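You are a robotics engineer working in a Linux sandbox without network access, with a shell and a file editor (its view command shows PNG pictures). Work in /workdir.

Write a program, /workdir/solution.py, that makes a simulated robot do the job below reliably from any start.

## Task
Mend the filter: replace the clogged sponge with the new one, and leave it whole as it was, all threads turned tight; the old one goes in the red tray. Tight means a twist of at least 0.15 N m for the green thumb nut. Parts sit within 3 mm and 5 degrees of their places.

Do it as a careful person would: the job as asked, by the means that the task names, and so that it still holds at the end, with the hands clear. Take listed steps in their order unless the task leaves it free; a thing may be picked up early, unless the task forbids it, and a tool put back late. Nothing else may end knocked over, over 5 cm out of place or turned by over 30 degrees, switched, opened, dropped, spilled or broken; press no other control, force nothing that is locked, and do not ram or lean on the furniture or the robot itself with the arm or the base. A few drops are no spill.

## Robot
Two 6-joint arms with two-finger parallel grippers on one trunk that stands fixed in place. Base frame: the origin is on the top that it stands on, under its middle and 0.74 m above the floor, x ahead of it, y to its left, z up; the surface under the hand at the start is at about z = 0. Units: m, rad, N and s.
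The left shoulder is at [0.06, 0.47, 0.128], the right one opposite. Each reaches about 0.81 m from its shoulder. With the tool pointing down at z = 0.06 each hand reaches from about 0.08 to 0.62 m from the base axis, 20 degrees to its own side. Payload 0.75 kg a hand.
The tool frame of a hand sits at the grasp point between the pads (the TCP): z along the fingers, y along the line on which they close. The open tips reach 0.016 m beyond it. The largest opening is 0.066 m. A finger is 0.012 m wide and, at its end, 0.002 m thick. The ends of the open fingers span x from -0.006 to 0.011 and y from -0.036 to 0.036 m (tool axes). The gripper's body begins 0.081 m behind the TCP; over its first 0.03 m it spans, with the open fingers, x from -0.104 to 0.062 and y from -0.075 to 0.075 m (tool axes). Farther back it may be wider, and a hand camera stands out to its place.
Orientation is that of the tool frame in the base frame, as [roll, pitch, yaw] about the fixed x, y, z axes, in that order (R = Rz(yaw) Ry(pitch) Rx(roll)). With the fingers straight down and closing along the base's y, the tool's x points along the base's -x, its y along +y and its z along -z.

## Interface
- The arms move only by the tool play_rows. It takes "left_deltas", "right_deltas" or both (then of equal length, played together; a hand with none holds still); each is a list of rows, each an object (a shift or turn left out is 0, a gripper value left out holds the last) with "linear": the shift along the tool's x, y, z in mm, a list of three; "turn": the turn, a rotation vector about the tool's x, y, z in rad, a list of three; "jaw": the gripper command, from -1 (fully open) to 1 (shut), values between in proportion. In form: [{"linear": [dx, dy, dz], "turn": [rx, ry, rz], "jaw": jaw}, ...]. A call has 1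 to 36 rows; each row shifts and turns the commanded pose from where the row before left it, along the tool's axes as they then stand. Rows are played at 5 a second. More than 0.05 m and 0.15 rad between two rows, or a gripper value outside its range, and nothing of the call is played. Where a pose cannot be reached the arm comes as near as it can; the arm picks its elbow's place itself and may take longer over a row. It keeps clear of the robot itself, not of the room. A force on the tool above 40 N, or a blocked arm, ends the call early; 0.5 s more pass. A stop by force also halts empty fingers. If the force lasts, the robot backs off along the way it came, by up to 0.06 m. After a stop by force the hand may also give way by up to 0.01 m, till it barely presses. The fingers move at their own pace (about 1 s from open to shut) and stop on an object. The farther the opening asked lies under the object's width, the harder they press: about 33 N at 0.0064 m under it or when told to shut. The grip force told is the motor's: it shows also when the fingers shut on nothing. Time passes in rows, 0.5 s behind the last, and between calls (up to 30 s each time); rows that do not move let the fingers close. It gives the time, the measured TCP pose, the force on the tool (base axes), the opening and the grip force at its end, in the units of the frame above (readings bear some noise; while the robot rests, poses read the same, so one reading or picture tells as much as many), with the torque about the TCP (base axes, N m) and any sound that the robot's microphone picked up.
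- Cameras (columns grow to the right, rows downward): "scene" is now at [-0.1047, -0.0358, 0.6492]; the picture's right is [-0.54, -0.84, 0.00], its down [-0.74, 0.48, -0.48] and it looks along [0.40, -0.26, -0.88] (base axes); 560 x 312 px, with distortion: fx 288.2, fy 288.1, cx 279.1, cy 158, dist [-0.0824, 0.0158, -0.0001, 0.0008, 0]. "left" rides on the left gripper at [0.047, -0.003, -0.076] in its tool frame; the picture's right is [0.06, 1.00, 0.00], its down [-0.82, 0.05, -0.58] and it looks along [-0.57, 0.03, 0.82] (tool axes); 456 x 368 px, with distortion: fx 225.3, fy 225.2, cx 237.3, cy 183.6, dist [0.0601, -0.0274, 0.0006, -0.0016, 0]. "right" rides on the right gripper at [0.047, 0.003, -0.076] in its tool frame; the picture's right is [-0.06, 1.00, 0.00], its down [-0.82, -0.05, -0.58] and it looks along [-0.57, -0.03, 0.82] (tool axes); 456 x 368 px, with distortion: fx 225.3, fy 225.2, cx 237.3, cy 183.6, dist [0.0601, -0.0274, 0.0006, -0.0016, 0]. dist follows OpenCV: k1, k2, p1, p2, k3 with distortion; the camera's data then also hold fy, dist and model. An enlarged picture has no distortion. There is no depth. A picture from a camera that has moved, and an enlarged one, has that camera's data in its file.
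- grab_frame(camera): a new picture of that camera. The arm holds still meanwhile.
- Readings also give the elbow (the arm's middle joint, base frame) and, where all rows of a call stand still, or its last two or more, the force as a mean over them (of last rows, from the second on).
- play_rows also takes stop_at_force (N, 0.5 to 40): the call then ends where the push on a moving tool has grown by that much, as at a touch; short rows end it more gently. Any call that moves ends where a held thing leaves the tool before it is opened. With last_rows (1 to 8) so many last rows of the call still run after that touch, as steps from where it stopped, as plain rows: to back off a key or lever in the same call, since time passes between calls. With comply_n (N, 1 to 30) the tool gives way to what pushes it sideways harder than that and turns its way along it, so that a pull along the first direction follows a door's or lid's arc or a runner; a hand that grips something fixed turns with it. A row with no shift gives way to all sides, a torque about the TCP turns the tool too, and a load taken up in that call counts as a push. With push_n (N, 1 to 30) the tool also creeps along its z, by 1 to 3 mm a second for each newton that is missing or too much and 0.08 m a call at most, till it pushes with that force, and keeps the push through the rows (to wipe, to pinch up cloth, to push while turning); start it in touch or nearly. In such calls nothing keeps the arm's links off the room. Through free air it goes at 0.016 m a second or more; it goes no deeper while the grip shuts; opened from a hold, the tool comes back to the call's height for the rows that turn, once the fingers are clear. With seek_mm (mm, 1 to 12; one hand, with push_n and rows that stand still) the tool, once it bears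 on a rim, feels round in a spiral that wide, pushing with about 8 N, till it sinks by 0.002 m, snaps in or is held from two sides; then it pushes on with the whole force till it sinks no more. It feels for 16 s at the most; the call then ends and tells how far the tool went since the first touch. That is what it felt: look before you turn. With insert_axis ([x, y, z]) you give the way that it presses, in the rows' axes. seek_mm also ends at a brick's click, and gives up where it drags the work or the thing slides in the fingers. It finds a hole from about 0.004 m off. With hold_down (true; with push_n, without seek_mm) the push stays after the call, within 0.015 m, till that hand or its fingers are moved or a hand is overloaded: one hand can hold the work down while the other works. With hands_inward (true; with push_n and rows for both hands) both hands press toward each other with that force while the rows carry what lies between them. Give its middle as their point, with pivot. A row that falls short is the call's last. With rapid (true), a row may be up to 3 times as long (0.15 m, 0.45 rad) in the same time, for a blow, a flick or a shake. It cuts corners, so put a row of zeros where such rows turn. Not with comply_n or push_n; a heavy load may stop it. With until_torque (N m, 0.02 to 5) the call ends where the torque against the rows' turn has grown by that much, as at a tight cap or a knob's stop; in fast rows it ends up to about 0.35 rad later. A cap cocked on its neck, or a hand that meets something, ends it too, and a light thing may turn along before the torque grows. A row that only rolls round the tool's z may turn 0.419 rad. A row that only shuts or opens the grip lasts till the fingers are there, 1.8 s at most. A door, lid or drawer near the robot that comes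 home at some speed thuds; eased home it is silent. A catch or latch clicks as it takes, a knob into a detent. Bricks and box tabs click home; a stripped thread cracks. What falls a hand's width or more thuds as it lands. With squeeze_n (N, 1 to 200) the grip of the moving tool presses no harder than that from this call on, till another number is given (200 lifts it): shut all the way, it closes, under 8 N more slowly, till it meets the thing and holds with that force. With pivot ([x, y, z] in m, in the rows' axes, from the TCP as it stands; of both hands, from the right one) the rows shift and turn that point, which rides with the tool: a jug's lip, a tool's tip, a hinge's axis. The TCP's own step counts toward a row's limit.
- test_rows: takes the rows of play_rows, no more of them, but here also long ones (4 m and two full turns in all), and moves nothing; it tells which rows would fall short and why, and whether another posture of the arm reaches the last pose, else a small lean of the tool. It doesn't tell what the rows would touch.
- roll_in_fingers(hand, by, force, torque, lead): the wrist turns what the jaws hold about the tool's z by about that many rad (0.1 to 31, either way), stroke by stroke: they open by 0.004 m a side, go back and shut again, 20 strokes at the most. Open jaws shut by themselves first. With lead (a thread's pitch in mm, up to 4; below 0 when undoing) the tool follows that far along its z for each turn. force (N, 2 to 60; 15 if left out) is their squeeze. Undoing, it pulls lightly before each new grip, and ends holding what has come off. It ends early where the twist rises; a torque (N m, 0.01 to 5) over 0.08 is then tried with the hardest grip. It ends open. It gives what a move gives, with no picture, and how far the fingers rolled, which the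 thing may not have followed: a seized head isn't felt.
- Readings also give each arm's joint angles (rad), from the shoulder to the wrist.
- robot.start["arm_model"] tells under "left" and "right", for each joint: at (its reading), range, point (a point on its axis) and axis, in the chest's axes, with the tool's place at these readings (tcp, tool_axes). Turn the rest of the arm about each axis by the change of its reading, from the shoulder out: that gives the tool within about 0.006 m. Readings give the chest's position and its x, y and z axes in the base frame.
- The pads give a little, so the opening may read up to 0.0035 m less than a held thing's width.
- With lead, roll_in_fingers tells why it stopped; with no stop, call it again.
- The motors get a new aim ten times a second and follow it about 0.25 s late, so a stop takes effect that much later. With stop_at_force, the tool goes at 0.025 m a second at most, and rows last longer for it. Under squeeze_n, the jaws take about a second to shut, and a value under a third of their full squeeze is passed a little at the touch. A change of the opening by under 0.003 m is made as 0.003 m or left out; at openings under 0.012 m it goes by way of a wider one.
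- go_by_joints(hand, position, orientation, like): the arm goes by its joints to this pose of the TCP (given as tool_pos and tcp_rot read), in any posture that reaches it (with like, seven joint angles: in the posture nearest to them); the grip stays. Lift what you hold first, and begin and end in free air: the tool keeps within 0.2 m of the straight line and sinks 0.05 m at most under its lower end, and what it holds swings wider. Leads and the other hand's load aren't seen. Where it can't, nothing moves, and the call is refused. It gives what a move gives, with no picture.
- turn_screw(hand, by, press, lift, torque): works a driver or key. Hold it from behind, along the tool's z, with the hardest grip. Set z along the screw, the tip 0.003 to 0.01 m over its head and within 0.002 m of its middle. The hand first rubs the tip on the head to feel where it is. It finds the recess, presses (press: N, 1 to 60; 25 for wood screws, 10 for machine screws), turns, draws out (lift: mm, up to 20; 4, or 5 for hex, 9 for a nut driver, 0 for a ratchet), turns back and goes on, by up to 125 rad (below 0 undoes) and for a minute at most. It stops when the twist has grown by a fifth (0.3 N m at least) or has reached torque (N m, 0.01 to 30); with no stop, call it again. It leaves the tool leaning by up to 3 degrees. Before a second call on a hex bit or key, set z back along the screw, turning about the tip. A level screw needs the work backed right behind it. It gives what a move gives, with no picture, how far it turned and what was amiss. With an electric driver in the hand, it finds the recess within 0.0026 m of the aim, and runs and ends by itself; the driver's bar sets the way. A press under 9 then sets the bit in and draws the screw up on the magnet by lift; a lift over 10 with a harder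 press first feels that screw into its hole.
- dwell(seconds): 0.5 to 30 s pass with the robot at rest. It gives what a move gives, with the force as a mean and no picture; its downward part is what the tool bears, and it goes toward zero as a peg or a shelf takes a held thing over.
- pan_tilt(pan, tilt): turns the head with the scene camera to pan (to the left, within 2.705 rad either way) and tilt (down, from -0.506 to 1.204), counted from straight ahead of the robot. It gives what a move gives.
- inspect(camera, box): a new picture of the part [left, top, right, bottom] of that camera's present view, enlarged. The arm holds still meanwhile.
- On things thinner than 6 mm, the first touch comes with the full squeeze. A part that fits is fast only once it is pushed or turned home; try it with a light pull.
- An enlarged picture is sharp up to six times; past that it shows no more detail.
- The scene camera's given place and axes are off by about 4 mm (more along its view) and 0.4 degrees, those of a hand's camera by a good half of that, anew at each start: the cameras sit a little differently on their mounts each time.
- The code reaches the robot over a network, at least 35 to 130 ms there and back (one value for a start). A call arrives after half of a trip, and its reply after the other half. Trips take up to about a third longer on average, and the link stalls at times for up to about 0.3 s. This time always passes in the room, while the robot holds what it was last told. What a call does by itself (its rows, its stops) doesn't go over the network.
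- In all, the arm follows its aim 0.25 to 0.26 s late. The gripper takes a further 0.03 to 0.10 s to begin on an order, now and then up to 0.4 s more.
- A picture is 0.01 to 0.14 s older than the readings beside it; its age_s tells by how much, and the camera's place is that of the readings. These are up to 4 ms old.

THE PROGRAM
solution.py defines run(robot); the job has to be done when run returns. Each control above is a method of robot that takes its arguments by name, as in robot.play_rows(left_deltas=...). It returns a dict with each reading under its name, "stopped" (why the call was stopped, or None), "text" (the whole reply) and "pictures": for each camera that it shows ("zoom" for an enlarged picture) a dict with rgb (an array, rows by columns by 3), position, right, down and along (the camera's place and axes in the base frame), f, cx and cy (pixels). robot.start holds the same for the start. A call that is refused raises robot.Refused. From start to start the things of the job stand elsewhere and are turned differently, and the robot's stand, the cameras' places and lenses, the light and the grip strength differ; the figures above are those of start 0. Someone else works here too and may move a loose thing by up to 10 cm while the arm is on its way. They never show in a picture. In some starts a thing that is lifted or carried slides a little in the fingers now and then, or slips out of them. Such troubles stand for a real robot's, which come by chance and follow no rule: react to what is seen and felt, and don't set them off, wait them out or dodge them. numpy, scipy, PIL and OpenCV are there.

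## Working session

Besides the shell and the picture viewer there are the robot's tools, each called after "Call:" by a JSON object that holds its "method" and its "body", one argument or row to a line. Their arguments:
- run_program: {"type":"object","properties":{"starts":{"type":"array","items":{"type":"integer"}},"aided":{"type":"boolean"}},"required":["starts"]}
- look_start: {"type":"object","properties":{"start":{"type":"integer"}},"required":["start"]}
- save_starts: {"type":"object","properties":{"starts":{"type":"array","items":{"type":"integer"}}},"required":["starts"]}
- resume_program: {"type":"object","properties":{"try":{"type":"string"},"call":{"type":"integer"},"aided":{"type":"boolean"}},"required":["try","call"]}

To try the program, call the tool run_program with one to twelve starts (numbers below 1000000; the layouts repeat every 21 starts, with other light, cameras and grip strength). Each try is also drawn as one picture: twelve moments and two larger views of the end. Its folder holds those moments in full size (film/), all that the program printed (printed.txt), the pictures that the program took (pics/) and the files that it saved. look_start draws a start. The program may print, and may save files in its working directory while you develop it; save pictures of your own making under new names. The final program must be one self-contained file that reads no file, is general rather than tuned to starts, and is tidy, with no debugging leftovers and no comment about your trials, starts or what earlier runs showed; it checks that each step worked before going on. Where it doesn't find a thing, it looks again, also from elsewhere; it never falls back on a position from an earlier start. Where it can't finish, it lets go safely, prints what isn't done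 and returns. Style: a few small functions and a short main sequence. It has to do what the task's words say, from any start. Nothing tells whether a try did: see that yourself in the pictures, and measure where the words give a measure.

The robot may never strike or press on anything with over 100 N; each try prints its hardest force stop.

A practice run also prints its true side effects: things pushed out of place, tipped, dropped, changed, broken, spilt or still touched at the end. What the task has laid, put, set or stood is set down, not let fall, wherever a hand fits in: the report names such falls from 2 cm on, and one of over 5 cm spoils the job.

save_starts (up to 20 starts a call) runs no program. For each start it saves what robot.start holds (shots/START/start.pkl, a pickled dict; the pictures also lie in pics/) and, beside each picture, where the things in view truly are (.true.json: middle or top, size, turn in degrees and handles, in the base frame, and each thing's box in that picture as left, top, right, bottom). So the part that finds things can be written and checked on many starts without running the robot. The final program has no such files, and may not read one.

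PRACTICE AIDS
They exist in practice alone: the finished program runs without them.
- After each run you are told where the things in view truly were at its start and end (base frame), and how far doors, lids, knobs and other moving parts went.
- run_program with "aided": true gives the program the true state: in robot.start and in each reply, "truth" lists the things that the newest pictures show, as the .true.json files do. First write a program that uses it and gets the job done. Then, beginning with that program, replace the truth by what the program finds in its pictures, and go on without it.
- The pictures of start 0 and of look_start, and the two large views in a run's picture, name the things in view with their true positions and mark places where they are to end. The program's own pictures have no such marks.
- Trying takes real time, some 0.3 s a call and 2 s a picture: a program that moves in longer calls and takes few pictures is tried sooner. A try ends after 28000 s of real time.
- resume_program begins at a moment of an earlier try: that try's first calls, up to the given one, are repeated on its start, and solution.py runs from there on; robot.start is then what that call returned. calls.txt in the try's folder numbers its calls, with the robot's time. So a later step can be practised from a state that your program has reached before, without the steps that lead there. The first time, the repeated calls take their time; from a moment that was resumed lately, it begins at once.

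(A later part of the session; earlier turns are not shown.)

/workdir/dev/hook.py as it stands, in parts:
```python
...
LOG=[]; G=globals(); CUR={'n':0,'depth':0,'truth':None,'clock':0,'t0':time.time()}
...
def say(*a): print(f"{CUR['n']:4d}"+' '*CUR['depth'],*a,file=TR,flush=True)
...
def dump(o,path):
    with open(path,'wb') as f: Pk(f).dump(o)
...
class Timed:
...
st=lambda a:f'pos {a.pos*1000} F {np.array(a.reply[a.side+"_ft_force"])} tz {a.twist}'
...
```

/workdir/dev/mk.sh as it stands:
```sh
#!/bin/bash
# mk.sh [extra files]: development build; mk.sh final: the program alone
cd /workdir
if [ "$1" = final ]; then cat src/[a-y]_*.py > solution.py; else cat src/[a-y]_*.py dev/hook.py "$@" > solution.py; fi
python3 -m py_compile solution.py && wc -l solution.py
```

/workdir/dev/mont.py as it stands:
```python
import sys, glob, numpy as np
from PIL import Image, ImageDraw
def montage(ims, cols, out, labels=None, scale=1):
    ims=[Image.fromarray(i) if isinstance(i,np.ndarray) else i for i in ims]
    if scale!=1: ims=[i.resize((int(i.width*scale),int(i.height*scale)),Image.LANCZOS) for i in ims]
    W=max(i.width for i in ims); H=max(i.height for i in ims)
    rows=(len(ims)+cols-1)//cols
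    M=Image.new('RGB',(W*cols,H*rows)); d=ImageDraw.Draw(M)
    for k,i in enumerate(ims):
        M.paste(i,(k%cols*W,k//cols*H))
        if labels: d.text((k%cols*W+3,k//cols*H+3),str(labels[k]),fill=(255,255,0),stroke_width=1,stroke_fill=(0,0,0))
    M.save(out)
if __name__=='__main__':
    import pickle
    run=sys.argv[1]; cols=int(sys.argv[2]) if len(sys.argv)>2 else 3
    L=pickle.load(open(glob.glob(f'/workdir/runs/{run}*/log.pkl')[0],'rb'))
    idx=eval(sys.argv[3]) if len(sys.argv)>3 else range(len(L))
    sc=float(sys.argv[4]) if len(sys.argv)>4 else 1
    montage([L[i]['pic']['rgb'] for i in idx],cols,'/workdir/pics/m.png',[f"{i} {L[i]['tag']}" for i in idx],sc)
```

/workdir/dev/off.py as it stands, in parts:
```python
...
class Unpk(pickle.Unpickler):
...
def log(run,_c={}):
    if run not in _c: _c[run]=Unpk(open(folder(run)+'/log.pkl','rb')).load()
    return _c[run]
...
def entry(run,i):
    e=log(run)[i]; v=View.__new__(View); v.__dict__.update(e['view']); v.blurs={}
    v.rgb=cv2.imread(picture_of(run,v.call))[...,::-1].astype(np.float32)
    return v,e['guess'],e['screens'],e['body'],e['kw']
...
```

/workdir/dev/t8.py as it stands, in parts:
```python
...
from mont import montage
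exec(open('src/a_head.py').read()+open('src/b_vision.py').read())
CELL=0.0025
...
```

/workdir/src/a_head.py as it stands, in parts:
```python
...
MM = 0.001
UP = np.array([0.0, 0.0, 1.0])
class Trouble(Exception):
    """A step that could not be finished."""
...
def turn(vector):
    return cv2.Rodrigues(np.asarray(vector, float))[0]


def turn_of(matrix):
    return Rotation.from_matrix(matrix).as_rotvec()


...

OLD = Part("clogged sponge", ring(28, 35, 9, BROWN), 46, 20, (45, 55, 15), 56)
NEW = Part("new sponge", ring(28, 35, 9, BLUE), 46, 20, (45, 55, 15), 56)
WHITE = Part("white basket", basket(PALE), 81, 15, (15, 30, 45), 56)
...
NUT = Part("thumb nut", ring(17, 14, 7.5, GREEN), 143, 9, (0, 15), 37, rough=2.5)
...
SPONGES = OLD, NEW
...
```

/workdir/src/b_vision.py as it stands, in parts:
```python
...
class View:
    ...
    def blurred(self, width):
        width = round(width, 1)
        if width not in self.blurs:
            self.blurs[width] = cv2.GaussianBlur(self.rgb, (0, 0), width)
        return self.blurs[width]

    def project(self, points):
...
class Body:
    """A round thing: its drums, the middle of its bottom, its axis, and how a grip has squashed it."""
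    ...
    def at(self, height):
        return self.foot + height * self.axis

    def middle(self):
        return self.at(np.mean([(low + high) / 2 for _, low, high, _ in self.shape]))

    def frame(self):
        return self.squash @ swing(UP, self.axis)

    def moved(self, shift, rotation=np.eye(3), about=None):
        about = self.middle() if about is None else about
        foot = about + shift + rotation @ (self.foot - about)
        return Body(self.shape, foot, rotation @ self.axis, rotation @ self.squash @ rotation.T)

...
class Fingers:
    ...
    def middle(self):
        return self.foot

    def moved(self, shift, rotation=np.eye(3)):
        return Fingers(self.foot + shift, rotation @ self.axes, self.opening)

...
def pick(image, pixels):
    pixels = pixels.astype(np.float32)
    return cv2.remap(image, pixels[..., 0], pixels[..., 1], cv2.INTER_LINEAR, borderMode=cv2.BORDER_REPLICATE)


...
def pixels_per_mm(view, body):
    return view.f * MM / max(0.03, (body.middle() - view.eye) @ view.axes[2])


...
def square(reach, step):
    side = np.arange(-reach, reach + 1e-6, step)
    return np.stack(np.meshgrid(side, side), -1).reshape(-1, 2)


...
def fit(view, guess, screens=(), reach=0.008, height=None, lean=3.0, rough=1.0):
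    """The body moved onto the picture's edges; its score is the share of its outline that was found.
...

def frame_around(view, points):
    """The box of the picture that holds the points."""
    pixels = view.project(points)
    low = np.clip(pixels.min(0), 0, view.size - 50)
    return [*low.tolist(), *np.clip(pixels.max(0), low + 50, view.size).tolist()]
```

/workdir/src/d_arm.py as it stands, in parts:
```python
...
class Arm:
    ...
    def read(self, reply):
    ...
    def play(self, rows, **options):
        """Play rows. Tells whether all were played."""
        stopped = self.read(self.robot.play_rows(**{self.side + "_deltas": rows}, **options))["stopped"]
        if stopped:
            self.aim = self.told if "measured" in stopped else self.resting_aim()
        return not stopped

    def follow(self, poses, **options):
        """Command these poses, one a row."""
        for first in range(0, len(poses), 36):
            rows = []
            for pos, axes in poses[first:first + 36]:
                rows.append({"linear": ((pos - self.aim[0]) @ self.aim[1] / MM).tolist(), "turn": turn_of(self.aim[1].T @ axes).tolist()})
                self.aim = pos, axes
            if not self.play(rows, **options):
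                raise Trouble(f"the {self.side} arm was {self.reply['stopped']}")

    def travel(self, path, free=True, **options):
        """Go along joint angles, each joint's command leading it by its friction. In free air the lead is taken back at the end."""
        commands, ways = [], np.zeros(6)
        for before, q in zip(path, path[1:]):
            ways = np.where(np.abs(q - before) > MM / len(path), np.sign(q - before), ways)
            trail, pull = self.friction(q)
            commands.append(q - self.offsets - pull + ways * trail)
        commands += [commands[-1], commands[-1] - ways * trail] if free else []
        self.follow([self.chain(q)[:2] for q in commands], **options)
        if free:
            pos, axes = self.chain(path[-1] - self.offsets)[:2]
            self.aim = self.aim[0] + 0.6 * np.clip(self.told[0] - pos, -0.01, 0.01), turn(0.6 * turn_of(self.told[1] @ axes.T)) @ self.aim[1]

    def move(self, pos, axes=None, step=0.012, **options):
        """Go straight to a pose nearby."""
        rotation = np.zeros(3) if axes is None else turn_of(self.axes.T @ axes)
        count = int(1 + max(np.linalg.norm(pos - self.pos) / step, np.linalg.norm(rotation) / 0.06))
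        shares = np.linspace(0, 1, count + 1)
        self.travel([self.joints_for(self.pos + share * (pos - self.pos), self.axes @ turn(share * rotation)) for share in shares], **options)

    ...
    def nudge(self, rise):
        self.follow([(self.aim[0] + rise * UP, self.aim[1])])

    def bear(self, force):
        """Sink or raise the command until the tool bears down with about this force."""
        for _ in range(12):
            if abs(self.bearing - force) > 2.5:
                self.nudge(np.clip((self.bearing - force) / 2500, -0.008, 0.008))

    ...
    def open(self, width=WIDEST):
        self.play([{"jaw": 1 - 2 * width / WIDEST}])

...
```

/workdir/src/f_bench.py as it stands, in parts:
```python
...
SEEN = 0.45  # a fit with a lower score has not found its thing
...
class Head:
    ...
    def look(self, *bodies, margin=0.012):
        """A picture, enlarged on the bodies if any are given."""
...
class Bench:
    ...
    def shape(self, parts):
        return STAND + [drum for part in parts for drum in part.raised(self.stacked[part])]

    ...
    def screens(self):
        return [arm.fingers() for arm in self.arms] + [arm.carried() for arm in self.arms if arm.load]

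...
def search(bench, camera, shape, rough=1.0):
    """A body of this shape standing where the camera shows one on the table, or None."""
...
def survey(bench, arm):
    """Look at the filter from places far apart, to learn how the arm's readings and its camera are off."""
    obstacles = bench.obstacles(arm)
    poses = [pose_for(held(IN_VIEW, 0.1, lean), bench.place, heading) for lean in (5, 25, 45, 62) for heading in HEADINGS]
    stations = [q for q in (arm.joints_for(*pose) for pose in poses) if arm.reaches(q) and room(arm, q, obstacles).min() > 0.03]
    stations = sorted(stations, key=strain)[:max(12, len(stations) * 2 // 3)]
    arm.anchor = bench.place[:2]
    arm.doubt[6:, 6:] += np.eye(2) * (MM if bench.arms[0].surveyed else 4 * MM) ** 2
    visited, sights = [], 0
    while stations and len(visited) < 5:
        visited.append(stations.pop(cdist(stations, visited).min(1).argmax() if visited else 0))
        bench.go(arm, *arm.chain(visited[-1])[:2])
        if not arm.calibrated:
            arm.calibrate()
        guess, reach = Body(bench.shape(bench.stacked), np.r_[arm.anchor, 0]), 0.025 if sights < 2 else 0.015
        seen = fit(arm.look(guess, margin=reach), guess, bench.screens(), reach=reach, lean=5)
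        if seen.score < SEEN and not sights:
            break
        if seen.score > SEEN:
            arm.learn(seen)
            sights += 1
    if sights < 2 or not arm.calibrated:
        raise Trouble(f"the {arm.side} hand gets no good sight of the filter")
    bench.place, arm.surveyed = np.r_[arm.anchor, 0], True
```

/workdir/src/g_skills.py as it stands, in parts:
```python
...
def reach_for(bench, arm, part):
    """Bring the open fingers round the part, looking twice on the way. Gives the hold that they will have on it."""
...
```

```bash
cd /workdir; cut -c1-220 runs/021_start11/trace.txt
```

```text
 297  fit#0 see_filter 0.79 moved [1.7 1.4 0.7] lean [-0. -0.] foot [ 184.4 -132.2    0.7]
 297  fit#1 see_filter 0.80 moved [0.3 0.  0.2] lean [-0. -0.] foot [ 184.7 -132.2    0.9]
 297 TRUTH filsta[184, -133, 86]y-110t0 clospo[184, -134, 64]y-110t0
 299  fit#2 see_filter 0.65 moved [-0.3 -0.4 -0.4] lean [ 0.4 -0.3] foot [ 183.6 -132.2   -0.4]
 299  fit#3 see_filter 0.52 moved [-1.8  1.2 -0.4] lean [ 0.7 -0.7] foot [ 181.4 -130.4   -0.8]
 299 TRUTH filsta[184, -133, 86]y-110t0 clospo[184, -134, 64]y-110t0
 301 settled [-0.1  0.3 -0. ]
 302 >> ['stopped in row 1 (right hand): the held thing left the tool; the commanded pose is now the measured one']
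 302 grip 2 0.0508 4.1 pos [ 188.  -130.7   73.9] F [-0.2 -0.8  1. ] tz 0.0
 303   dwell 0.0502 2.4 pos [ 188.  -130.8   73.9] F [ 0.2 -0.3  0.3] tz -0.02
 304   dwell 0.0502 2.2 pos [ 188.1 -130.8   73.9] F [-0.4 -0.6  0.2] tz -0.02
 305   dwell 0.0502 2.4 pos [ 188.1 -130.8   73.9] F [-0.8 -0.5 -0.8] tz 0.0
 306 [('clogged sponge', [0.183, -0.13, 0.064], [0.056, 0.056, 0.035], 0)]
 307 open 0.066 0.1 pos [ 188.1 -130.8   74. ] F [-0.9 -0.7 -0.1] tz -0.04
 308 grip 4 0.0503 2.2 pos [ 188.1 -130.8   74.1] F [-0.8 -0.9 -0.4] tz -0.07
 309   dwell 0.0494 4.5 pos [ 188.1 -130.9   74.1] F [-0.8 -0.6 -0.1] tz -0.1
 310   dwell 0.0494 4.6 pos [ 188.1 -130.9   74.1] F [-1.4 -1.   0.2] tz -0.02
 311   dwell 0.0494 4.2 pos [ 188.1 -130.9   74.2] F [ 0.7 -0.9  0.1] tz -0.02
 312 [('clogged sponge', [0.183, -0.132, 0.064], [0.056, 0.056, 0.035], 0)]
 313 open 0.066 0.0 pos [ 188.1 -130.9   74.2] F [-0.7  0.4  0.3] tz -0.01
 314 grip 6 0.0529 1.9 pos [ 188.1 -130.9   74.2] F [-0.1 -0.8  0.5] tz 0.01
 315   dwell 0.0496 4.1 pos [ 188.1 -130.9   74.2] F [-0.7 -0.5  1.2] tz 0.0
 316   dwell 0.0494 3.5 pos [ 188.1 -130.9   74.2] F [-0.5  0.6 -0.2] tz 0.0
 317   dwell 0.0494 3.5 pos [ 188.1 -130.9   74.2] F [ 0.4 -0.7  0.8] tz 0.02
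 318 [('clogged sponge', [0.183, -0.132, 0.064], [0.056, 0.056, 0.035], 0)]
 319 open 0.0655 0.0 pos [ 188.1 -130.9   74.1] F [-0.3 -0.1  0.7] tz 0.03
 320 >> ['stopped in row 1 (right hand): the held thing left the tool; the commanded pose is now the measured one']
 320 pos 52 0.0522 1.2 pos [ 188.1 -130.9   74.2] F [-0.6 -0.8  0.3] tz 0.03
 321   dwell 0.0521 1.2 pos [ 188.1 -130.9   74.2] F [-0.4 -0.3 -1.1] tz 0.0
 322   dwell 0.0521 1.6 pos [ 188.2 -130.9   74.2] F [-0.4 -0.3  0.4] tz -0.04
 323   dwell 0.0521 1.0 pos [ 188.2 -130.9   74.3] F [-0.2 -0.6  0.3] tz 0.01
 324   dwell 0.0521 1.6 pos [ 188.2 -130.9   74.3] F [-0.9 -1.1 -0.6] tz -0.03
 325 [('clogged sponge', [0.183, -0.132, 0.064], [0.056, 0.056, 0.035], 0)]
 327 grip 3 0.0503 11.1 pos [ 188.2 -130.9   74.4] F [-0.6 -0.7  0. ] tz -0.03
 328   dwell 0.0496 2.5 pos [ 188.4 -130.9   74.7] F [ 0.1 -0.7  0.4] tz 0.01
 329   dwell 0.0496 2.9 pos [ 188.4 -130.9   74.6] F [-0.5  0.  -0.4] tz 0.03
 330 up 0.0494 2.7 pos [ 187.4 -130.9  113.5] F [ 0.1  3.6 -1.2] tz 0.02
 331 [('clogged sponge', [0.183, -0.132, 0.099], [0.056, 0.056, 0.035], 1)]
 332 up 0.0496 3.1 pos [ 186.8 -131.5  149.5] F [ 1.5  4.1 -1.2] tz 0.05
 333 [('clogged sponge', [0.182, -0.132, 0.131], [0.056, 0.056, 0.035], 0)]
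 334 up 0.0494 2.3 pos [ 186.6 -132.2  185.7] F [ 1.2  0.9 -0.4] tz 0.11
 335 [('clogged sponge', [0.182, -0.133, 0.162], [0.056, 0.056, 0.035], 3)]
 336 up 0.0494 2.4 pos [ 187.4 -131.4  221.4] F [ 2.3  2.5 -0.7] tz 0.06
 337 [('clogged sponge', [0.183, -0.131, 0.198], [0.056, 0.056, 0.035], 2)]
```

```bash
cd /workdir; cat > dev/x2.py <<'EOF'

def run(robot):
    robot=G['ROBOT']=Timed(robot)
    k,bench=Unpk(open('/workdir/runs/020_start11/state294.pkl','rb')).load(); CUR['n']=294
    arm=bench.arms[0]
    hold=reach_for(bench,arm,OLD)
    def tell(tag):
        say(tag,arm.opening,arm.squeeze,st(arm))
    def snap():
        arm.look(Body(OLD.shape,arm.pos-0.025*UP),margin=0.02); 
        say([ (np.array(t['centre'])*1000-arm.pos*1000,t['tilt']) for t in CUR['truth'] if 'clogged' in t['name']])
    z0=arm.pos.copy()
    for w in (0.0535,0.052):
        arm.open(w); tell(f'pos {w}'); snap()
        for k in (1,2,3):
            arm.move(z0+k*0.03*UP,step=0.007); tell('up'); snap()
        for k in (1.5,0):
            arm.move(z0+k*0.03*UP,step=0.007); tell('down'); snap()
        arm.open()
    arm.open(0.053)
    arm.move(z0+0.15*UP,step=0.007); tell('up'); snap()
    for w in (0.049,0.045,0.04):
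        arm.open(w); tell(f'pos {w}'); snap()
    dump(LOG,'log.pkl')
EOF
dev/mk.sh dev/x2.py
```

```text
1391 solution.py
```

Call:
{"method": "resume_program", "body": {
  "try": "020_start11",
  "call": 294,
  "aided": true
}}

```text
start 11: the program crashed; ended at 476 s after 10 calls; force stops 0; side effects: tower sponge old is still touched; picture: runs/022_start11/film.png
truly, at the start (base frame, m): filter stand middle [0.171, -0.148, 0.086], turned -150.0 degrees; green gravel basket middle [0.171, -0.148, 0.033], turned -150.0 degrees; new sponge middle [0.087, -0.107, 0.018], turned -118.0 degrees; white ring basket middle [0.171, -0.148, 0.094], turned -150.0 degrees; orange carbon basket middle [0.171, -0.148, 0.12], turned -150.0 degrees; filter cover middle [0.171, -0.148, 0.138], turned -150.0 degrees; green thumb nut middle [0.171, -0.148, 0.15], turned -150.0 degrees; outlet pipe middle [0.171, -0.148, 0.186], turned -150.0 degrees; clogged sponge middle [0.171, -0.148, 0.063], turned -150.0 degrees; tower scrap top [0.136, 0.169, 0.004], turned -74.0 degrees; leaflet middle [0.401, -0.412, 0.133], turned -79.0 degrees
truly, at the end (base frame, m): filter stand middle [0.183, -0.132, 0.086], turned -109.0 degrees; green gravel basket middle [0.183, -0.132, 0.033], turned -109.0 degrees; new sponge middle [0.087, -0.107, 0.018], turned -118.0 degrees; white ring basket middle [0.321, -0.131, 0.013], turned 160.0 degrees; orange carbon basket middle [0.126, -0.012, 0.013], turned -99.0 degrees; filter cover middle [0.082, -0.218, 0.005], turned -88.0 degrees; green thumb nut middle [0.17, -0.267, 0.007], turned 39.0 degrees; outlet pipe middle [0.246, -0.041, 0.025], turned -127.0 degrees; clogged sponge middle [0.183, -0.131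, 0.065], turned -106.0 degrees; tower scrap top [0.136, 0.169, 0.004], turned -74.0 degrees; red tray middle [0.136, 0.169, 0.015], turned -74.0 degrees; leaflet middle [0.401, -0.412, 0.133], turned -79.0 degrees
Traceback (most recent call last):
  File "solution.py", line 1383, in run
    arm.move(z0+k*0.03*UP,step=0.007); tell('up'); snap()
    ~~~~~~~~^^^^^^^^^^^^^^^^^^^^^^^^^
  File "solution.py", line 535, in move
    self.travel([self.joints_for(self.pos + share * (pos - self.pos), self.axes @ turn(share * rotation)) for share in shares], **options)
    ~~~~~~~~~~~^^^^^^^^^^^^^^^^^^^^^^^^^^^^^^^^^^^^^^^^^^^^^^^^^^^^^^^^^^^^^^^^^^^^^^^^^^^^^^^^^^^^^^^^^^^^^^^^^^^^^^^^^^^^^^^^^^^^^^^^^^^
  File "solution.py", line 525, in travel
    self.follow([self.chain(q)[:2] for q in commands], **options)
    ~~~~~~~~~~~^^^^^^^^^^^^^^^^^^^^^^^^^^^^^^^^^^^^^^^^^^^^^^^^^^
  File "solution.py", line 515, in follow
    raise Trouble(f"the {self.side} arm was {self.reply['stopped']}")
<run_path>.Trouble: the right arm was stopped in row 1 (right hand): the held thing left the tool; the commanded pose is now the measured one
```

```bash
cd /workdir; cut -c1-220 $(ls -d runs/*_start11 | tail -1)/trace.txt
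```

```text
 297  fit#0 see_filter 0.77 moved [1.8 1.2 1. ] lean [-0. -0.] foot [ 184.5 -132.4    1. ]
 297  fit#1 see_filter 0.79 moved [0.3 0.  0.3] lean [ 0. -0.] foot [ 184.7 -132.4    1.3]
 297 TRUTH filsta[184, -133, 86]y-110t0 clospo[184, -134, 64]y-110t0
 299  fit#2 see_filter 0.64 moved [-0.5 -0.2 -0.7] lean [ 0.4 -0.3] foot [ 183.5 -132.2   -0.7]
 299  fit#3 see_filter 0.56 moved [-2.1  1.  -0.2] lean [ 0.6 -0.6] foot [ 181.1 -130.6   -0.9]
 299 TRUTH filsta[184, -133, 86]y-110t0 clospo[184, -134, 64]y-110t0
 301 settled [-0.7 -0.   0.6]
 302 pos 0.0535 0.0534 0.8 pos [ 186.8 -130.7   74.2] F [-0.2 -1.6 -0.5] tz -0.02
 303 [(array([ -3.8,  -0.3, -10.2]), 0)]
 304 >> ['stopped in row 1 (right hand): the held thing left the tool; the commanded pose is now the measured one']
```

```bash
cd /workdir; python3 - <<'EOF'
import re
p='src/d_arm.py'; s=open(p).read()
old=s[s.index('    def follow(self'):s.index('    def travel(self')]
new='''    def follow(self, poses, **options):
        """Command these poses, one a row. A sponge that only springs in the fingers is no reason to stop."""
        while poses:
            rows, done = [], 36
            for pos, axes in poses[:done]:
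                rows.append({"linear": ((pos - self.aim[0]) @ self.aim[1] / MM).tolist(), "turn": turn_of(self.aim[1].T @ axes).tolist()})
                self.aim = pos, axes
            if not self.play(rows, **options):
                if self.part not in SPONGES or "left the tool" not in self.reply["stopped"]:
                    raise Trouble(f"the {self.side} arm was {self.reply['stopped']}")
                done = max(1, np.argmin([np.linalg.norm(np.r_[pos - self.aim[0], turn_of(axes.T @ self.aim[1]) / 3]) for pos, axes in poses[:done]]))
            poses = poses[done:]

'''
open(p,'w').write(s.replace(old,new))
EOF
sed -i 's/    z0=arm.pos.copy()/    z0=arm.pos.copy(); arm.part=OLD/' dev/x2.py; dev/mk.sh dev/x2.py
```

```text
1394 solution.py
```

Call:
{"method": "resume_program", "body": {
  "try": "020_start11",
  "call": 294,
  "aided": true
}}

```text
start 11: the program ran to its end; ended at 511 s after 42 calls; force stops 0; side effects: none; picture: runs/023_start11/film.png
truly, at the start (base frame, m): filter stand middle [0.171, -0.148, 0.086], turned -150.0 degrees; green gravel basket middle [0.171, -0.148, 0.033], turned -150.0 degrees; new sponge middle [0.087, -0.107, 0.018], turned -118.0 degrees; white ring basket middle [0.171, -0.148, 0.094], turned -150.0 degrees; orange carbon basket middle [0.171, -0.148, 0.12], turned -150.0 degrees; filter cover middle [0.171, -0.148, 0.138], turned -150.0 degrees; green thumb nut middle [0.171, -0.148, 0.15], turned -150.0 degrees; outlet pipe middle [0.171, -0.148, 0.186], turned -150.0 degrees; clogged sponge middle [0.171, -0.148, 0.063], turned -150.0 degrees; tower scrap top [0.136, 0.169, 0.004], turned -74.0 degrees; leaflet middle [0.401, -0.412, 0.133], turned -79.0 degrees
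truly, at the end (base frame, m): filter stand middle [0.183, -0.131, 0.086], turned -109.0 degrees; green gravel basket middle [0.183, -0.131, 0.033], turned -109.0 degrees; new sponge middle [0.087, -0.107, 0.018], turned -118.0 degrees; white ring basket middle [0.321, -0.131, 0.013], turned 160.0 degrees; orange carbon basket middle [0.126, -0.012, 0.013], turned -99.0 degrees; filter cover middle [0.082, -0.218, 0.005], turned -88.0 degrees; green thumb nut middle [0.17, -0.267, 0.007], turned 39.0 degrees; outlet pipe middle [0.246, -0.041, 0.025], turned -127.0 degrees; clogged sponge middle [0.184, -0.131, 0.064], turned -95.0 degrees; tower scrap top [0.136, 0.169, 0.004], turned -74.0 degrees; red tray middle [0.136, 0.169, 0.015], turned -74.0 degrees; leaflet middle [0.401, -0.412, 0.133], turned -79.0 degrees
```

```bash
cd /workdir; cut -c1-160 $(ls -d runs/*_start11 | tail -1)/trace.txt | tail -n +7
```

```text
 301 settled [ 0.1 -0.3 -0.7]
 302 pos 0.0535 0.0529 2.0 pos [ 187.7 -131.1   73. ] F [-0.5 -1.5 -2.3] tz -0.01
 303 [(array([-4.7,  0.1, -9. ]), 0)]
 304 up 0.0524 0.8 pos [ 188.2 -130.8  101.1] F [ 1.2  0.3 -0.3] tz 0.05
 305 [(array([ -5.2,  -0.2, -18.1]), 0)]
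 306 up 0.0524 0.7 pos [ 187.4 -130.7  131.9] F [-0.5 -2.  -2.3] tz -0.09
 307 [(array([ -4.4,  -0.3, -18.9]), 0)]
 308 up 0.0526 1.1 pos [ 187.1 -130.7  164.6] F [-1.1 -0.4 -1.4] tz 0.0
 309 [(array([ -4.1,  -0.3, -20.6]), 2)]
 310 down 0.0524 0.5 pos [ 188.4 -130.6  118.7] F [-0.6 -3.1 -2.1] tz 0.01
 311 [(array([ -5.4,  -0.4, -19.7]), 0)]
 312 down 0.0526 1.2 pos [ 186.5 -130.8   75.6] F [-1.6 -4.2 -0.6] tz -0.05
 313 [(array([ -3.5,  -0.2, -11.6]), 0)]
 315 >> ['stopped in row 1 (right hand): the held thing left the tool; the commanded pose is now the measured one']
 315 pos 0.052 0.0524 1.4 pos [ 186.7 -130.6   76. ] F [-0.4 -1.   0.7] tz -0.07
 316 [(array([ -3.7,  -1.4, -12. ]), 0)]
 317 up 0.0521 1.0 pos [ 186.2 -131.3  106.3] F [ 2.1  2.4 -1.3] tz 0.01
 318 [(array([ -3.2,  -0.7, -13.3]), 2)]
 319 up 0.0522 1.3 pos [ 186.7 -131.4  135.1] F [ 2.1  3.3 -1.4] tz -0.03
 320 [(array([ -2.7,  -0.6, -17.1]), 1)]
 321 up 0.0523 1.0 pos [ 186.3 -132.3  163.4] F [ 1.5  2.8 -0.2] tz -0.01
 322 [(array([ -2.3,   0.3, -18.4]), 3)]
 323 down 0.0522 1.7 pos [ 187.5 -130.7  119. ] F [ 0.3  1.1 -1.5] tz 0.0
 324 [(array([ -3.5,  -1.3, -18. ]), 1)]
 325 down 0.0524 1.4 pos [ 188.5 -130.2   75.5] F [-2.5 -2.6  0.3] tz 0.0
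 326 [(array([ -5.5,  -0.8, -11.5]), 0)]
 328 >> ['stopped in row 1 (right hand): the held thing left the tool; the commanded pose is now the measured one']
 329 up 0.0514 0.1 pos [ 183.2 -133.9  229.1] F [-1.8 -1.7 -0.9] tz 0.01
 330 [(array([   0.8,    2.9, -165.1]), 0)]
 331 pos 0.049 0.0484 0.0 pos [ 183.6 -133.7  229.4] F [1.  0.9 0.1] tz 0.11
 332 [(array([   0.4,    2.7, -165.4]), 0)]
 333 pos 0.045 0.0454 0.0 pos [ 184.1 -133.7  229.4] F [-2.  -1.4 -2.3] tz -0.11
 334 [(array([  -0.1,    2.7, -165.4]), 0)]
 335 pos 0.04 0.0404 0.0 pos [ 184.  -133.6  229.6] F [-0.7 -0.1 -0.6] tz 0.06
 336 [(array([  -0. ,    2.6, -165.6]), 0)]
```

```bash
cd /workdir; ls runs/021_start11/pics | tail -8; cat > dev/t12.py <<'EOF'
exec(open('/workdir/dev/off.py').read())
import os
ims=[cv2.imread(p)[...,::-1] for r in ('021','023') for p in sorted(glob.glob(f'runs/{r}_start11/pics/*.png'),key=lambda p:int(p.split('/')[-1].split('_')[0]))[(-7 if r=='021' else -14):][:(7 if r=='021' else 5)]]
montage(ims,4,'pics/m.png',[str(i) for i in range(len(ims))],.8)
EOF
python3 dev/t12.py
```

```text
373_zoom.json
373_zoom.png
375_zoom.json
375_zoom.png
377_zoom.json
377_zoom.png
379_zoom.json
379_zoom.png
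```

View /workdir/pics/m.png

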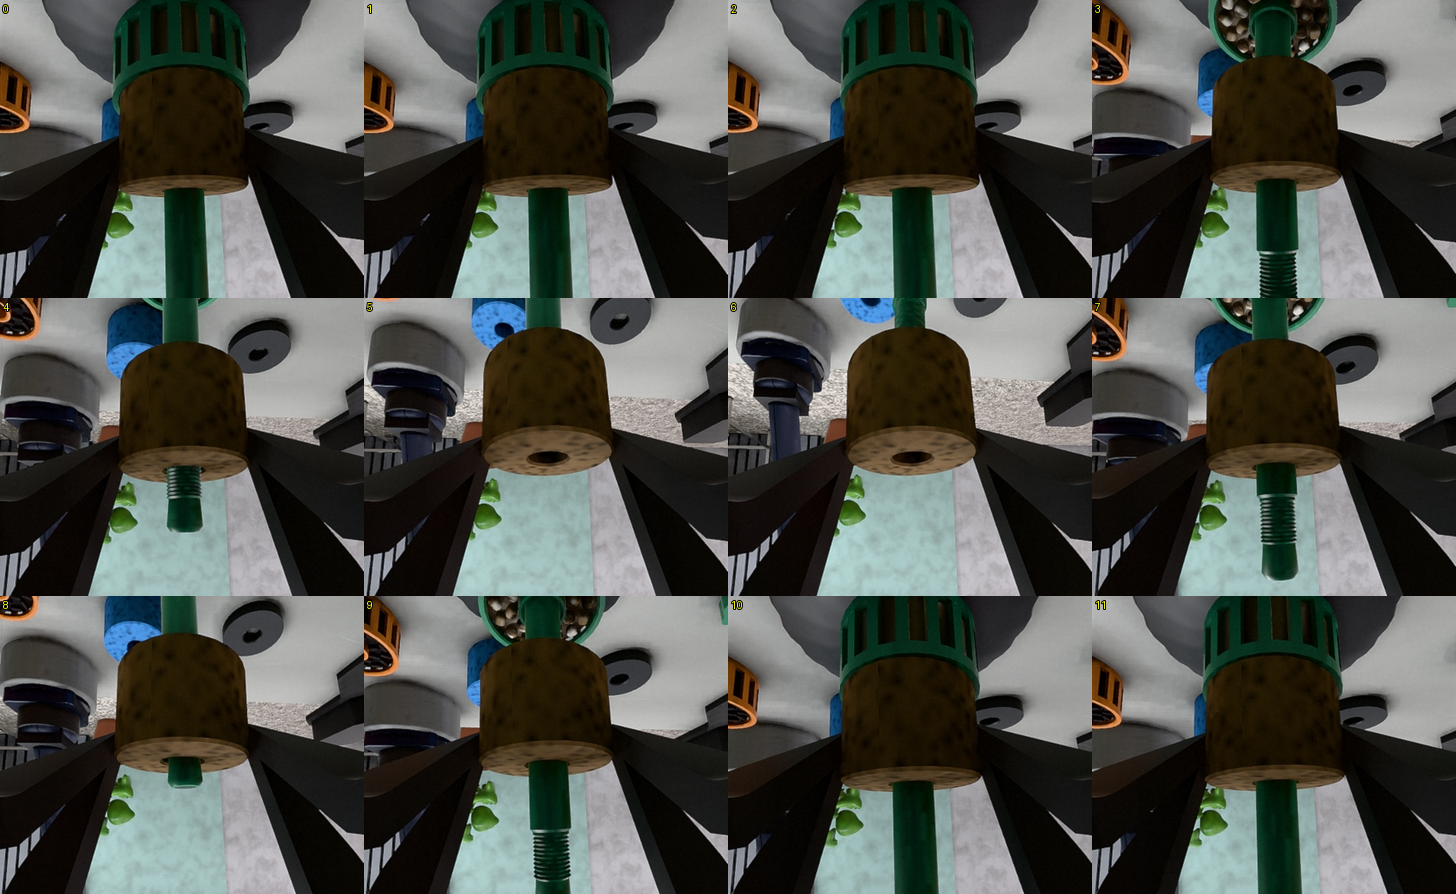

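```bash
cd /workdir; python3 - <<'EOF'
def sub(p,old,new):
    s=open(p).read(); assert s.count(old)==1,(p,old,s.count(old)); open(p,'w').write(s.replace(old,new))
sub('src/a_head.py','46, 20, (45, 55, 15), 56)\nNEW','46, 13, (45, 55, 15), 56)\nNEW')
sub('src/a_head.py','BLUE), 46, 20,','BLUE), 46, 22,')
sub('src/b_vision.py','def frame_around(','''def best_fit(view, guesses, screens, **options):
    """The best of the fits from several guesses; a very good one ends the search."""
    fits = []
    for guess in guesses:
        fits.append(fit(view, guess, screens, **options))
        if fits[-1].score > 0.7:
            break
    return max(fits, key=lambda body: body.score)


def tilted(body, degrees):
    """The body as it is, then tilted to all sides."""
    return [body.moved(0, turn([*np.radians(tilt), 0])) for tilt in sorted(square(degrees, degrees), key=np.linalg.norm)]


def frame_around(''')
sub('src/d_arm.py','''        for _ in range(12):
            if abs(self.bearing - force) > 2.5:
                self.nudge(np.clip((self.bearing - force) / 2500, -0.008, 0.008))''','''        give = (np.sum((self.pos - self.shoulder)[:2] ** 2) + 0.02) / 250
        for _ in range(10):
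            if abs(self.bearing - force) > 2.5:
                self.nudge(np.clip((self.bearing - force) * give, -0.012, 0.012))''')
sub('src/f_bench.py','''        seen = fit(arm.look(guess, margin=reach), guess, bench.screens(), reach=reach, lean=5)
        if seen.score < SEEN and not sights:
            break
        if seen.score > SEEN:''','''        seen = best_fit(arm.look(guess, margin=reach), tilted(guess, 3.5), bench.screens(), reach=reach, lean=5)
        if seen.score > SEEN:''')
EOF
cat > dev/t13.py <<'EOF'
exec(open('/workdir/dev/off.py').read())
for run in ('020_7','020_11'):
  L=log(run)
  for i,e in enumerate(L):
    if not e['tag'].startswith('survey'): continue
    v,g,s,b,kw=entry(run,i); t=time.time()
    fs=[fit(v,x,s,**kw) for x in tilted(g,3.5)]
    k=np.argmax([f.score for f in fs])
    print(run,i,e['tag'],np.array([f.score for f in fs]),fs[k].foot*1000,np.degrees(fs[k].axis[:2]),f'{time.time()-t:.1f}s')
EOF
python3 dev/t13.py
```

```text
020_7 3 survey 0.37 [0.37 0.68 0.35 0.33 0.28 0.68 0.68 0.29 0.25] [148.6  -55.11   6.92] [-4.26 -0.78] 3.5s
020_7 6 survey 0.42 [0.42 0.63 0.32 0.32 0.24 0.63 0.63 0.28 0.25] [148.41 -55.55   7.56] [-4.26 -0.9 ] 3.3s
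020_7 9 survey 0.42 [0.42 0.68 0.35 0.33 0.26 0.68 0.43 0.27 0.3 ] [148.83 -56.06   9.8 ] [-4.34 -1.21] 3.2s
020_7 12 survey 0.40 [0.4  0.67 0.36 0.32 0.27 0.57 0.67 0.31 0.25] [148.3  -55.84   9.75] [-4.34 -1.3 ] 3.5s
020_7 15 survey 0.35 [0.35 0.65 0.39 0.33 0.27 0.59 0.65 0.29 0.24] [148.23 -56.12   9.67] [-4.33 -1.22] 3.5s
020_11 3 survey 0.67 [0.67 0.68 0.67 0.68 0.38 0.33 0.68 0.4  0.33] [ 179.53 -147.84    0.62] [-0.06 -0.21] 3.2s
020_11 4 survey 0.67 [0.67 0.67 0.68 0.68 0.67 0.37 0.61 0.37 0.35] [ 163.4  -141.56    0.94] [-0.29  0.06] 3.3s
020_11 5 survey 0.68 [0.68 0.68 0.68 0.67 0.67 0.68 0.37 0.42 0.67] [ 169.71 -146.75    0.09] [ 0.16 -0.14] 2.2s
020_11 6 survey 0.70 [0.7  0.69 0.69 0.68 0.71 0.37 0.67 0.44 0.58] [ 169.14 -148.73   -1.55] [-0.05  0.46] 2.2s
020_11 7 survey 0.74 [0.74 0.74 0.74 0.74 0.74 0.43 0.74 0.74 0.33] [ 170.36 -147.35    0.25] [0.11 0.1 ] 2.4s
020_11 9 survey 0.69 [0.69 0.69 0.32 0.49 0.3  0.45 0.63 0.27 0.31] [ 164.24 -150.23    0.34] [-3.19 -0.25] 3.6s
020_11 10 survey 0.69 [0.69 0.7  0.71 0.44 0.39 0.72 0.69 0.69 0.26] [ 174.55 -148.57    8.16] [-0.91  2.79] 3.5s
020_11 11 survey 0.71 [0.71 0.7  0.71 0.72 0.72 0.54 0.71 0.72 0.71] [ 170.02 -146.57   -1.19] [ 0.22 -0.06] 2.2s
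020_11 12 survey 0.73 [0.73 0.72 0.69 0.73 0.72 0.42 0.71 0.64 0.51] [ 171.13 -146.22    0.33] [-0.54 -0.14] 2.2s
020_11 13 survey 0.73 [0.73 0.73 0.72 0.74 0.73 0.69 0.44 0.31 0.71] [ 171.22 -147.04   -1.1 ] [ 0.18 -0.27] 2.4s
```

```bash
cd /workdir; grep -n "STEP 1" -A130 runs/020_start11/trace.txt | grep -E "TRUTH|load|see_part|seat [0-9]" | cut -c1-150 | tail -32; python3 - <<'EOF'
exec(open('/workdir/dev/off.py').read())
print([(i,e['tag']) for i,e in enumerate(log('020_11')) if len(e['body'].shape)==2 and abs(e['body'].shape[0][0]-.017)<1e-4])
EOF
```

```text
136- 145   seat 145.6
137- 145   TRUTH filsta[176, -145, 86]y-141t0 thunut[176, -145, 152]y99t0
145- 155   seat 146.8
146- 155   TRUTH filsta[177, -144, 86]y-139t0 thunut[177, -144, 154]y48t0
154- 165   seat 147.9
155- 165   TRUTH filsta[179, -144, 86]y-137t0 thunut[179, -144, 155]y-29t0
163- 174   seat 148.9
164- 174   TRUTH filsta[182, -139, 86]y-128t0 thunut[182, -139, 156]y-82t0
172- 185   seat 150.3
173- 185   TRUTH filsta[180, -138, 86]y-120t0 thunut[180, -138, 157]y-131t0
181- 198   seat 151.4
182- 198   TRUTH filsta[183, -134, 86]y-110t0 thunut[183, -134, 159]y-179t0
190- 208   seat 151.8
191- 208   TRUTH filsta[183, -134, 86]y-110t0 thunut[183, -134, 159]y129t0
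198- 220  TRUTH filsta[184, -133, 86]y-110t0 thunut[183, -133, 159]y78t0
201- 222  TRUTH filsta[184, -133, 86]y-110t0 thunut[183, -133, 159]y78t0
207- 228    fit#61 see_load 0.75 moved [ 1.1  3.2 -4.2] lean [ 1.8 -3.5] foot [ 182.7 -131.8  202.9]
208- 228   load [-4.   0.6 23.2] [ 2.8 -2.9] 0.0343 22.6
209- 228   TRUTH filsta[184, -133, 86]y-110t0 thunut[184, -134, 212]y78t0
211- 230   fit#62 see_load 0.77 moved [-0.5  0.2 -0.5] lean [-0.2  0.8] foot [ 170.4 -263.9   67.2]
212- 230  load [-3.5  0.9 23.7] [ 2.2 -2.1] 0.0343 23.0
213- 230  TRUTH filsta[184, -133, 86]y-110t0 thunut[171, -265, 76]y38t4
215- 236   fit#63 see_part 0.81 moved [-0.1 -0.3 -3.8] lean [-0.4 -0.9] foot [ 170.  -265.1   -3.8]
216- 236  TRUTH filsta[184, -133, 86]y-110t0 thunut[170, -267, 7]y39t0
221- 238  TRUTH filsta[184, -133, 86]y-110t0 filcov[184, -134, 138]y-108t0
224- 240  TRUTH filsta[184, -133, 86]y-110t0 filcov[184, -134, 138]y-108t0
228- 248    fit#68 see_load 0.78 moved [ 0.6  0.6 -0.7] lean [0.1 0. ] foot [ 182.5 -135.7  205.8]
229- 248   load [ 4.1 -0.3 18.6] [-14.9  -0.2] 0.057 22.2
230- 248   TRUTH filsta[184, -133, 86]y-110t0 filcov[183, -136, 210]y-108t0
232- 250   fit#69 see_load 0.84 moved [ 0.3 -0.2  0.3] lean [ 0.1 -0.3] foot [  81.4 -218.3   67.9]
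233- 250  load [ 4.2 -0.6 18.3] [-15.1  -0.1] 0.057 22.8
234- 250  TRUTH filsta[184, -133, 86]y-110t0 filcov[82, -219, 72]y-88t0Traceback (most recent call last):
  File "<stdin>", line 2, in <module>
AttributeError: 'Fingers' object has no attribute 'shape'
```

```bash
cd /workdir; cat > dev/t14.py <<'EOF'
exec(open('/workdir/dev/off.py').read())
ims=[]
for i in (61,62,63,44):
    v,g,s,b,kw=entry('020_11',i); c=v.project(b.middle())[0] if i!=44 else v.project(b.at(.15))[0]
    r=int(pixels_per_mm(v,Body(NUT.shape,b.foot if i!=44 else b.at(.15)))*26)
    im=(255*(v.rgb/255)**.7).astype(np.uint8)
    M=np.array([[220/r,0,220-c[0]*220/r],[0,220/r,220-c[1]*220/r]]); ims.append(cv2.warpAffine(im,M,(440,440),flags=cv2.INTER_CUBIC))
montage(ims,4,'pics/m.png',list('abcd'),.85)
EOF
python3 dev/t14.py
```

```text
(no output)
```

View /workdir/pics/m.png

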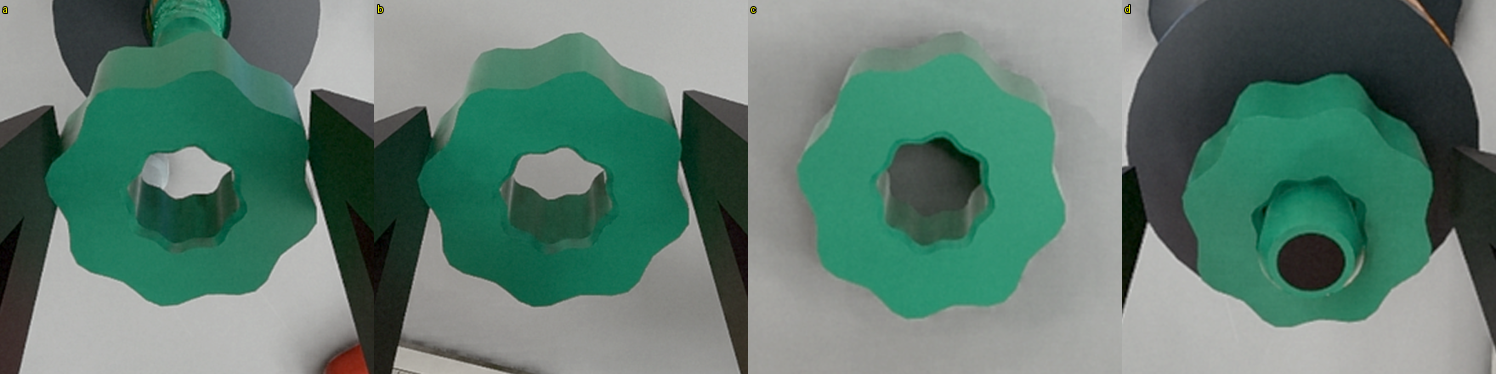

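```bash
cd /workdir; cat > dev/t14.py <<'EOF'
exec(open('/workdir/dev/off.py').read())
for i in (61,62,63):
    v,g,s,b,kw=entry('020_11',i)
    a=np.linspace(0,2*np.pi,144,endpoint=False); r=np.arange(3,24,.1)*MM
    P=np.stack(np.broadcast_arrays(r*np.cos(a)[:,None],r*np.sin(a)[:,None],.014),-1).reshape(-1,3)@b.frame().T+b.foot
    im=pick(v.blurred(.8),v.project(P).reshape(len(a),len(r),2)); d=np.linalg.norm(np.gradient(np.log(im+12),axis=1),axis=2)
    for lo,hi in ((115,165),(30,60)):
        R=r[lo+d[:,lo:hi].argmax(1)]*1000; F=np.fft.rfft(R)/len(R)
        print(i,np.round(abs(F[:19])*np.r_[1,[2]*18],2))
EOF
python3 dev/t14.py
```

```text
61 [17.39  0.39  0.66  0.22  0.08  0.08  0.15  0.19  0.93  0.09  0.19  0.08  0.15  0.12  0.07  0.05  0.22  0.16  0.15]
61 [7.25 0.25 0.06 0.52 0.43 0.01 0.13 0.17 0.17 0.12 0.1  0.12 0.07 0.14 0.04 0.03 0.07 0.04 0.08]
62 [17.47  0.55  0.63  0.18  0.08  0.03  0.05  0.32  0.92  0.03  0.2   0.05  0.09  0.11  0.14  0.03  0.14  0.12  0.12]
62 [7.18 0.29 0.14 0.15 0.11 0.19 0.07 0.29 0.32 0.22 0.08 0.05 0.08 0.13 0.08 0.13 0.12 0.04 0.09]
63 [17.27  0.35  0.05  0.    0.01  0.    0.02  0.08  1.02  0.07  0.02  0.02  0.02  0.01  0.03  0.02  0.01  0.01  0.01]
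63 [7.13 0.13 0.11 0.3  0.05 0.25 0.1  0.27 0.29 0.14 0.16 0.02 0.14 0.05 0.15 0.09 0.07 0.02 0.03]
```

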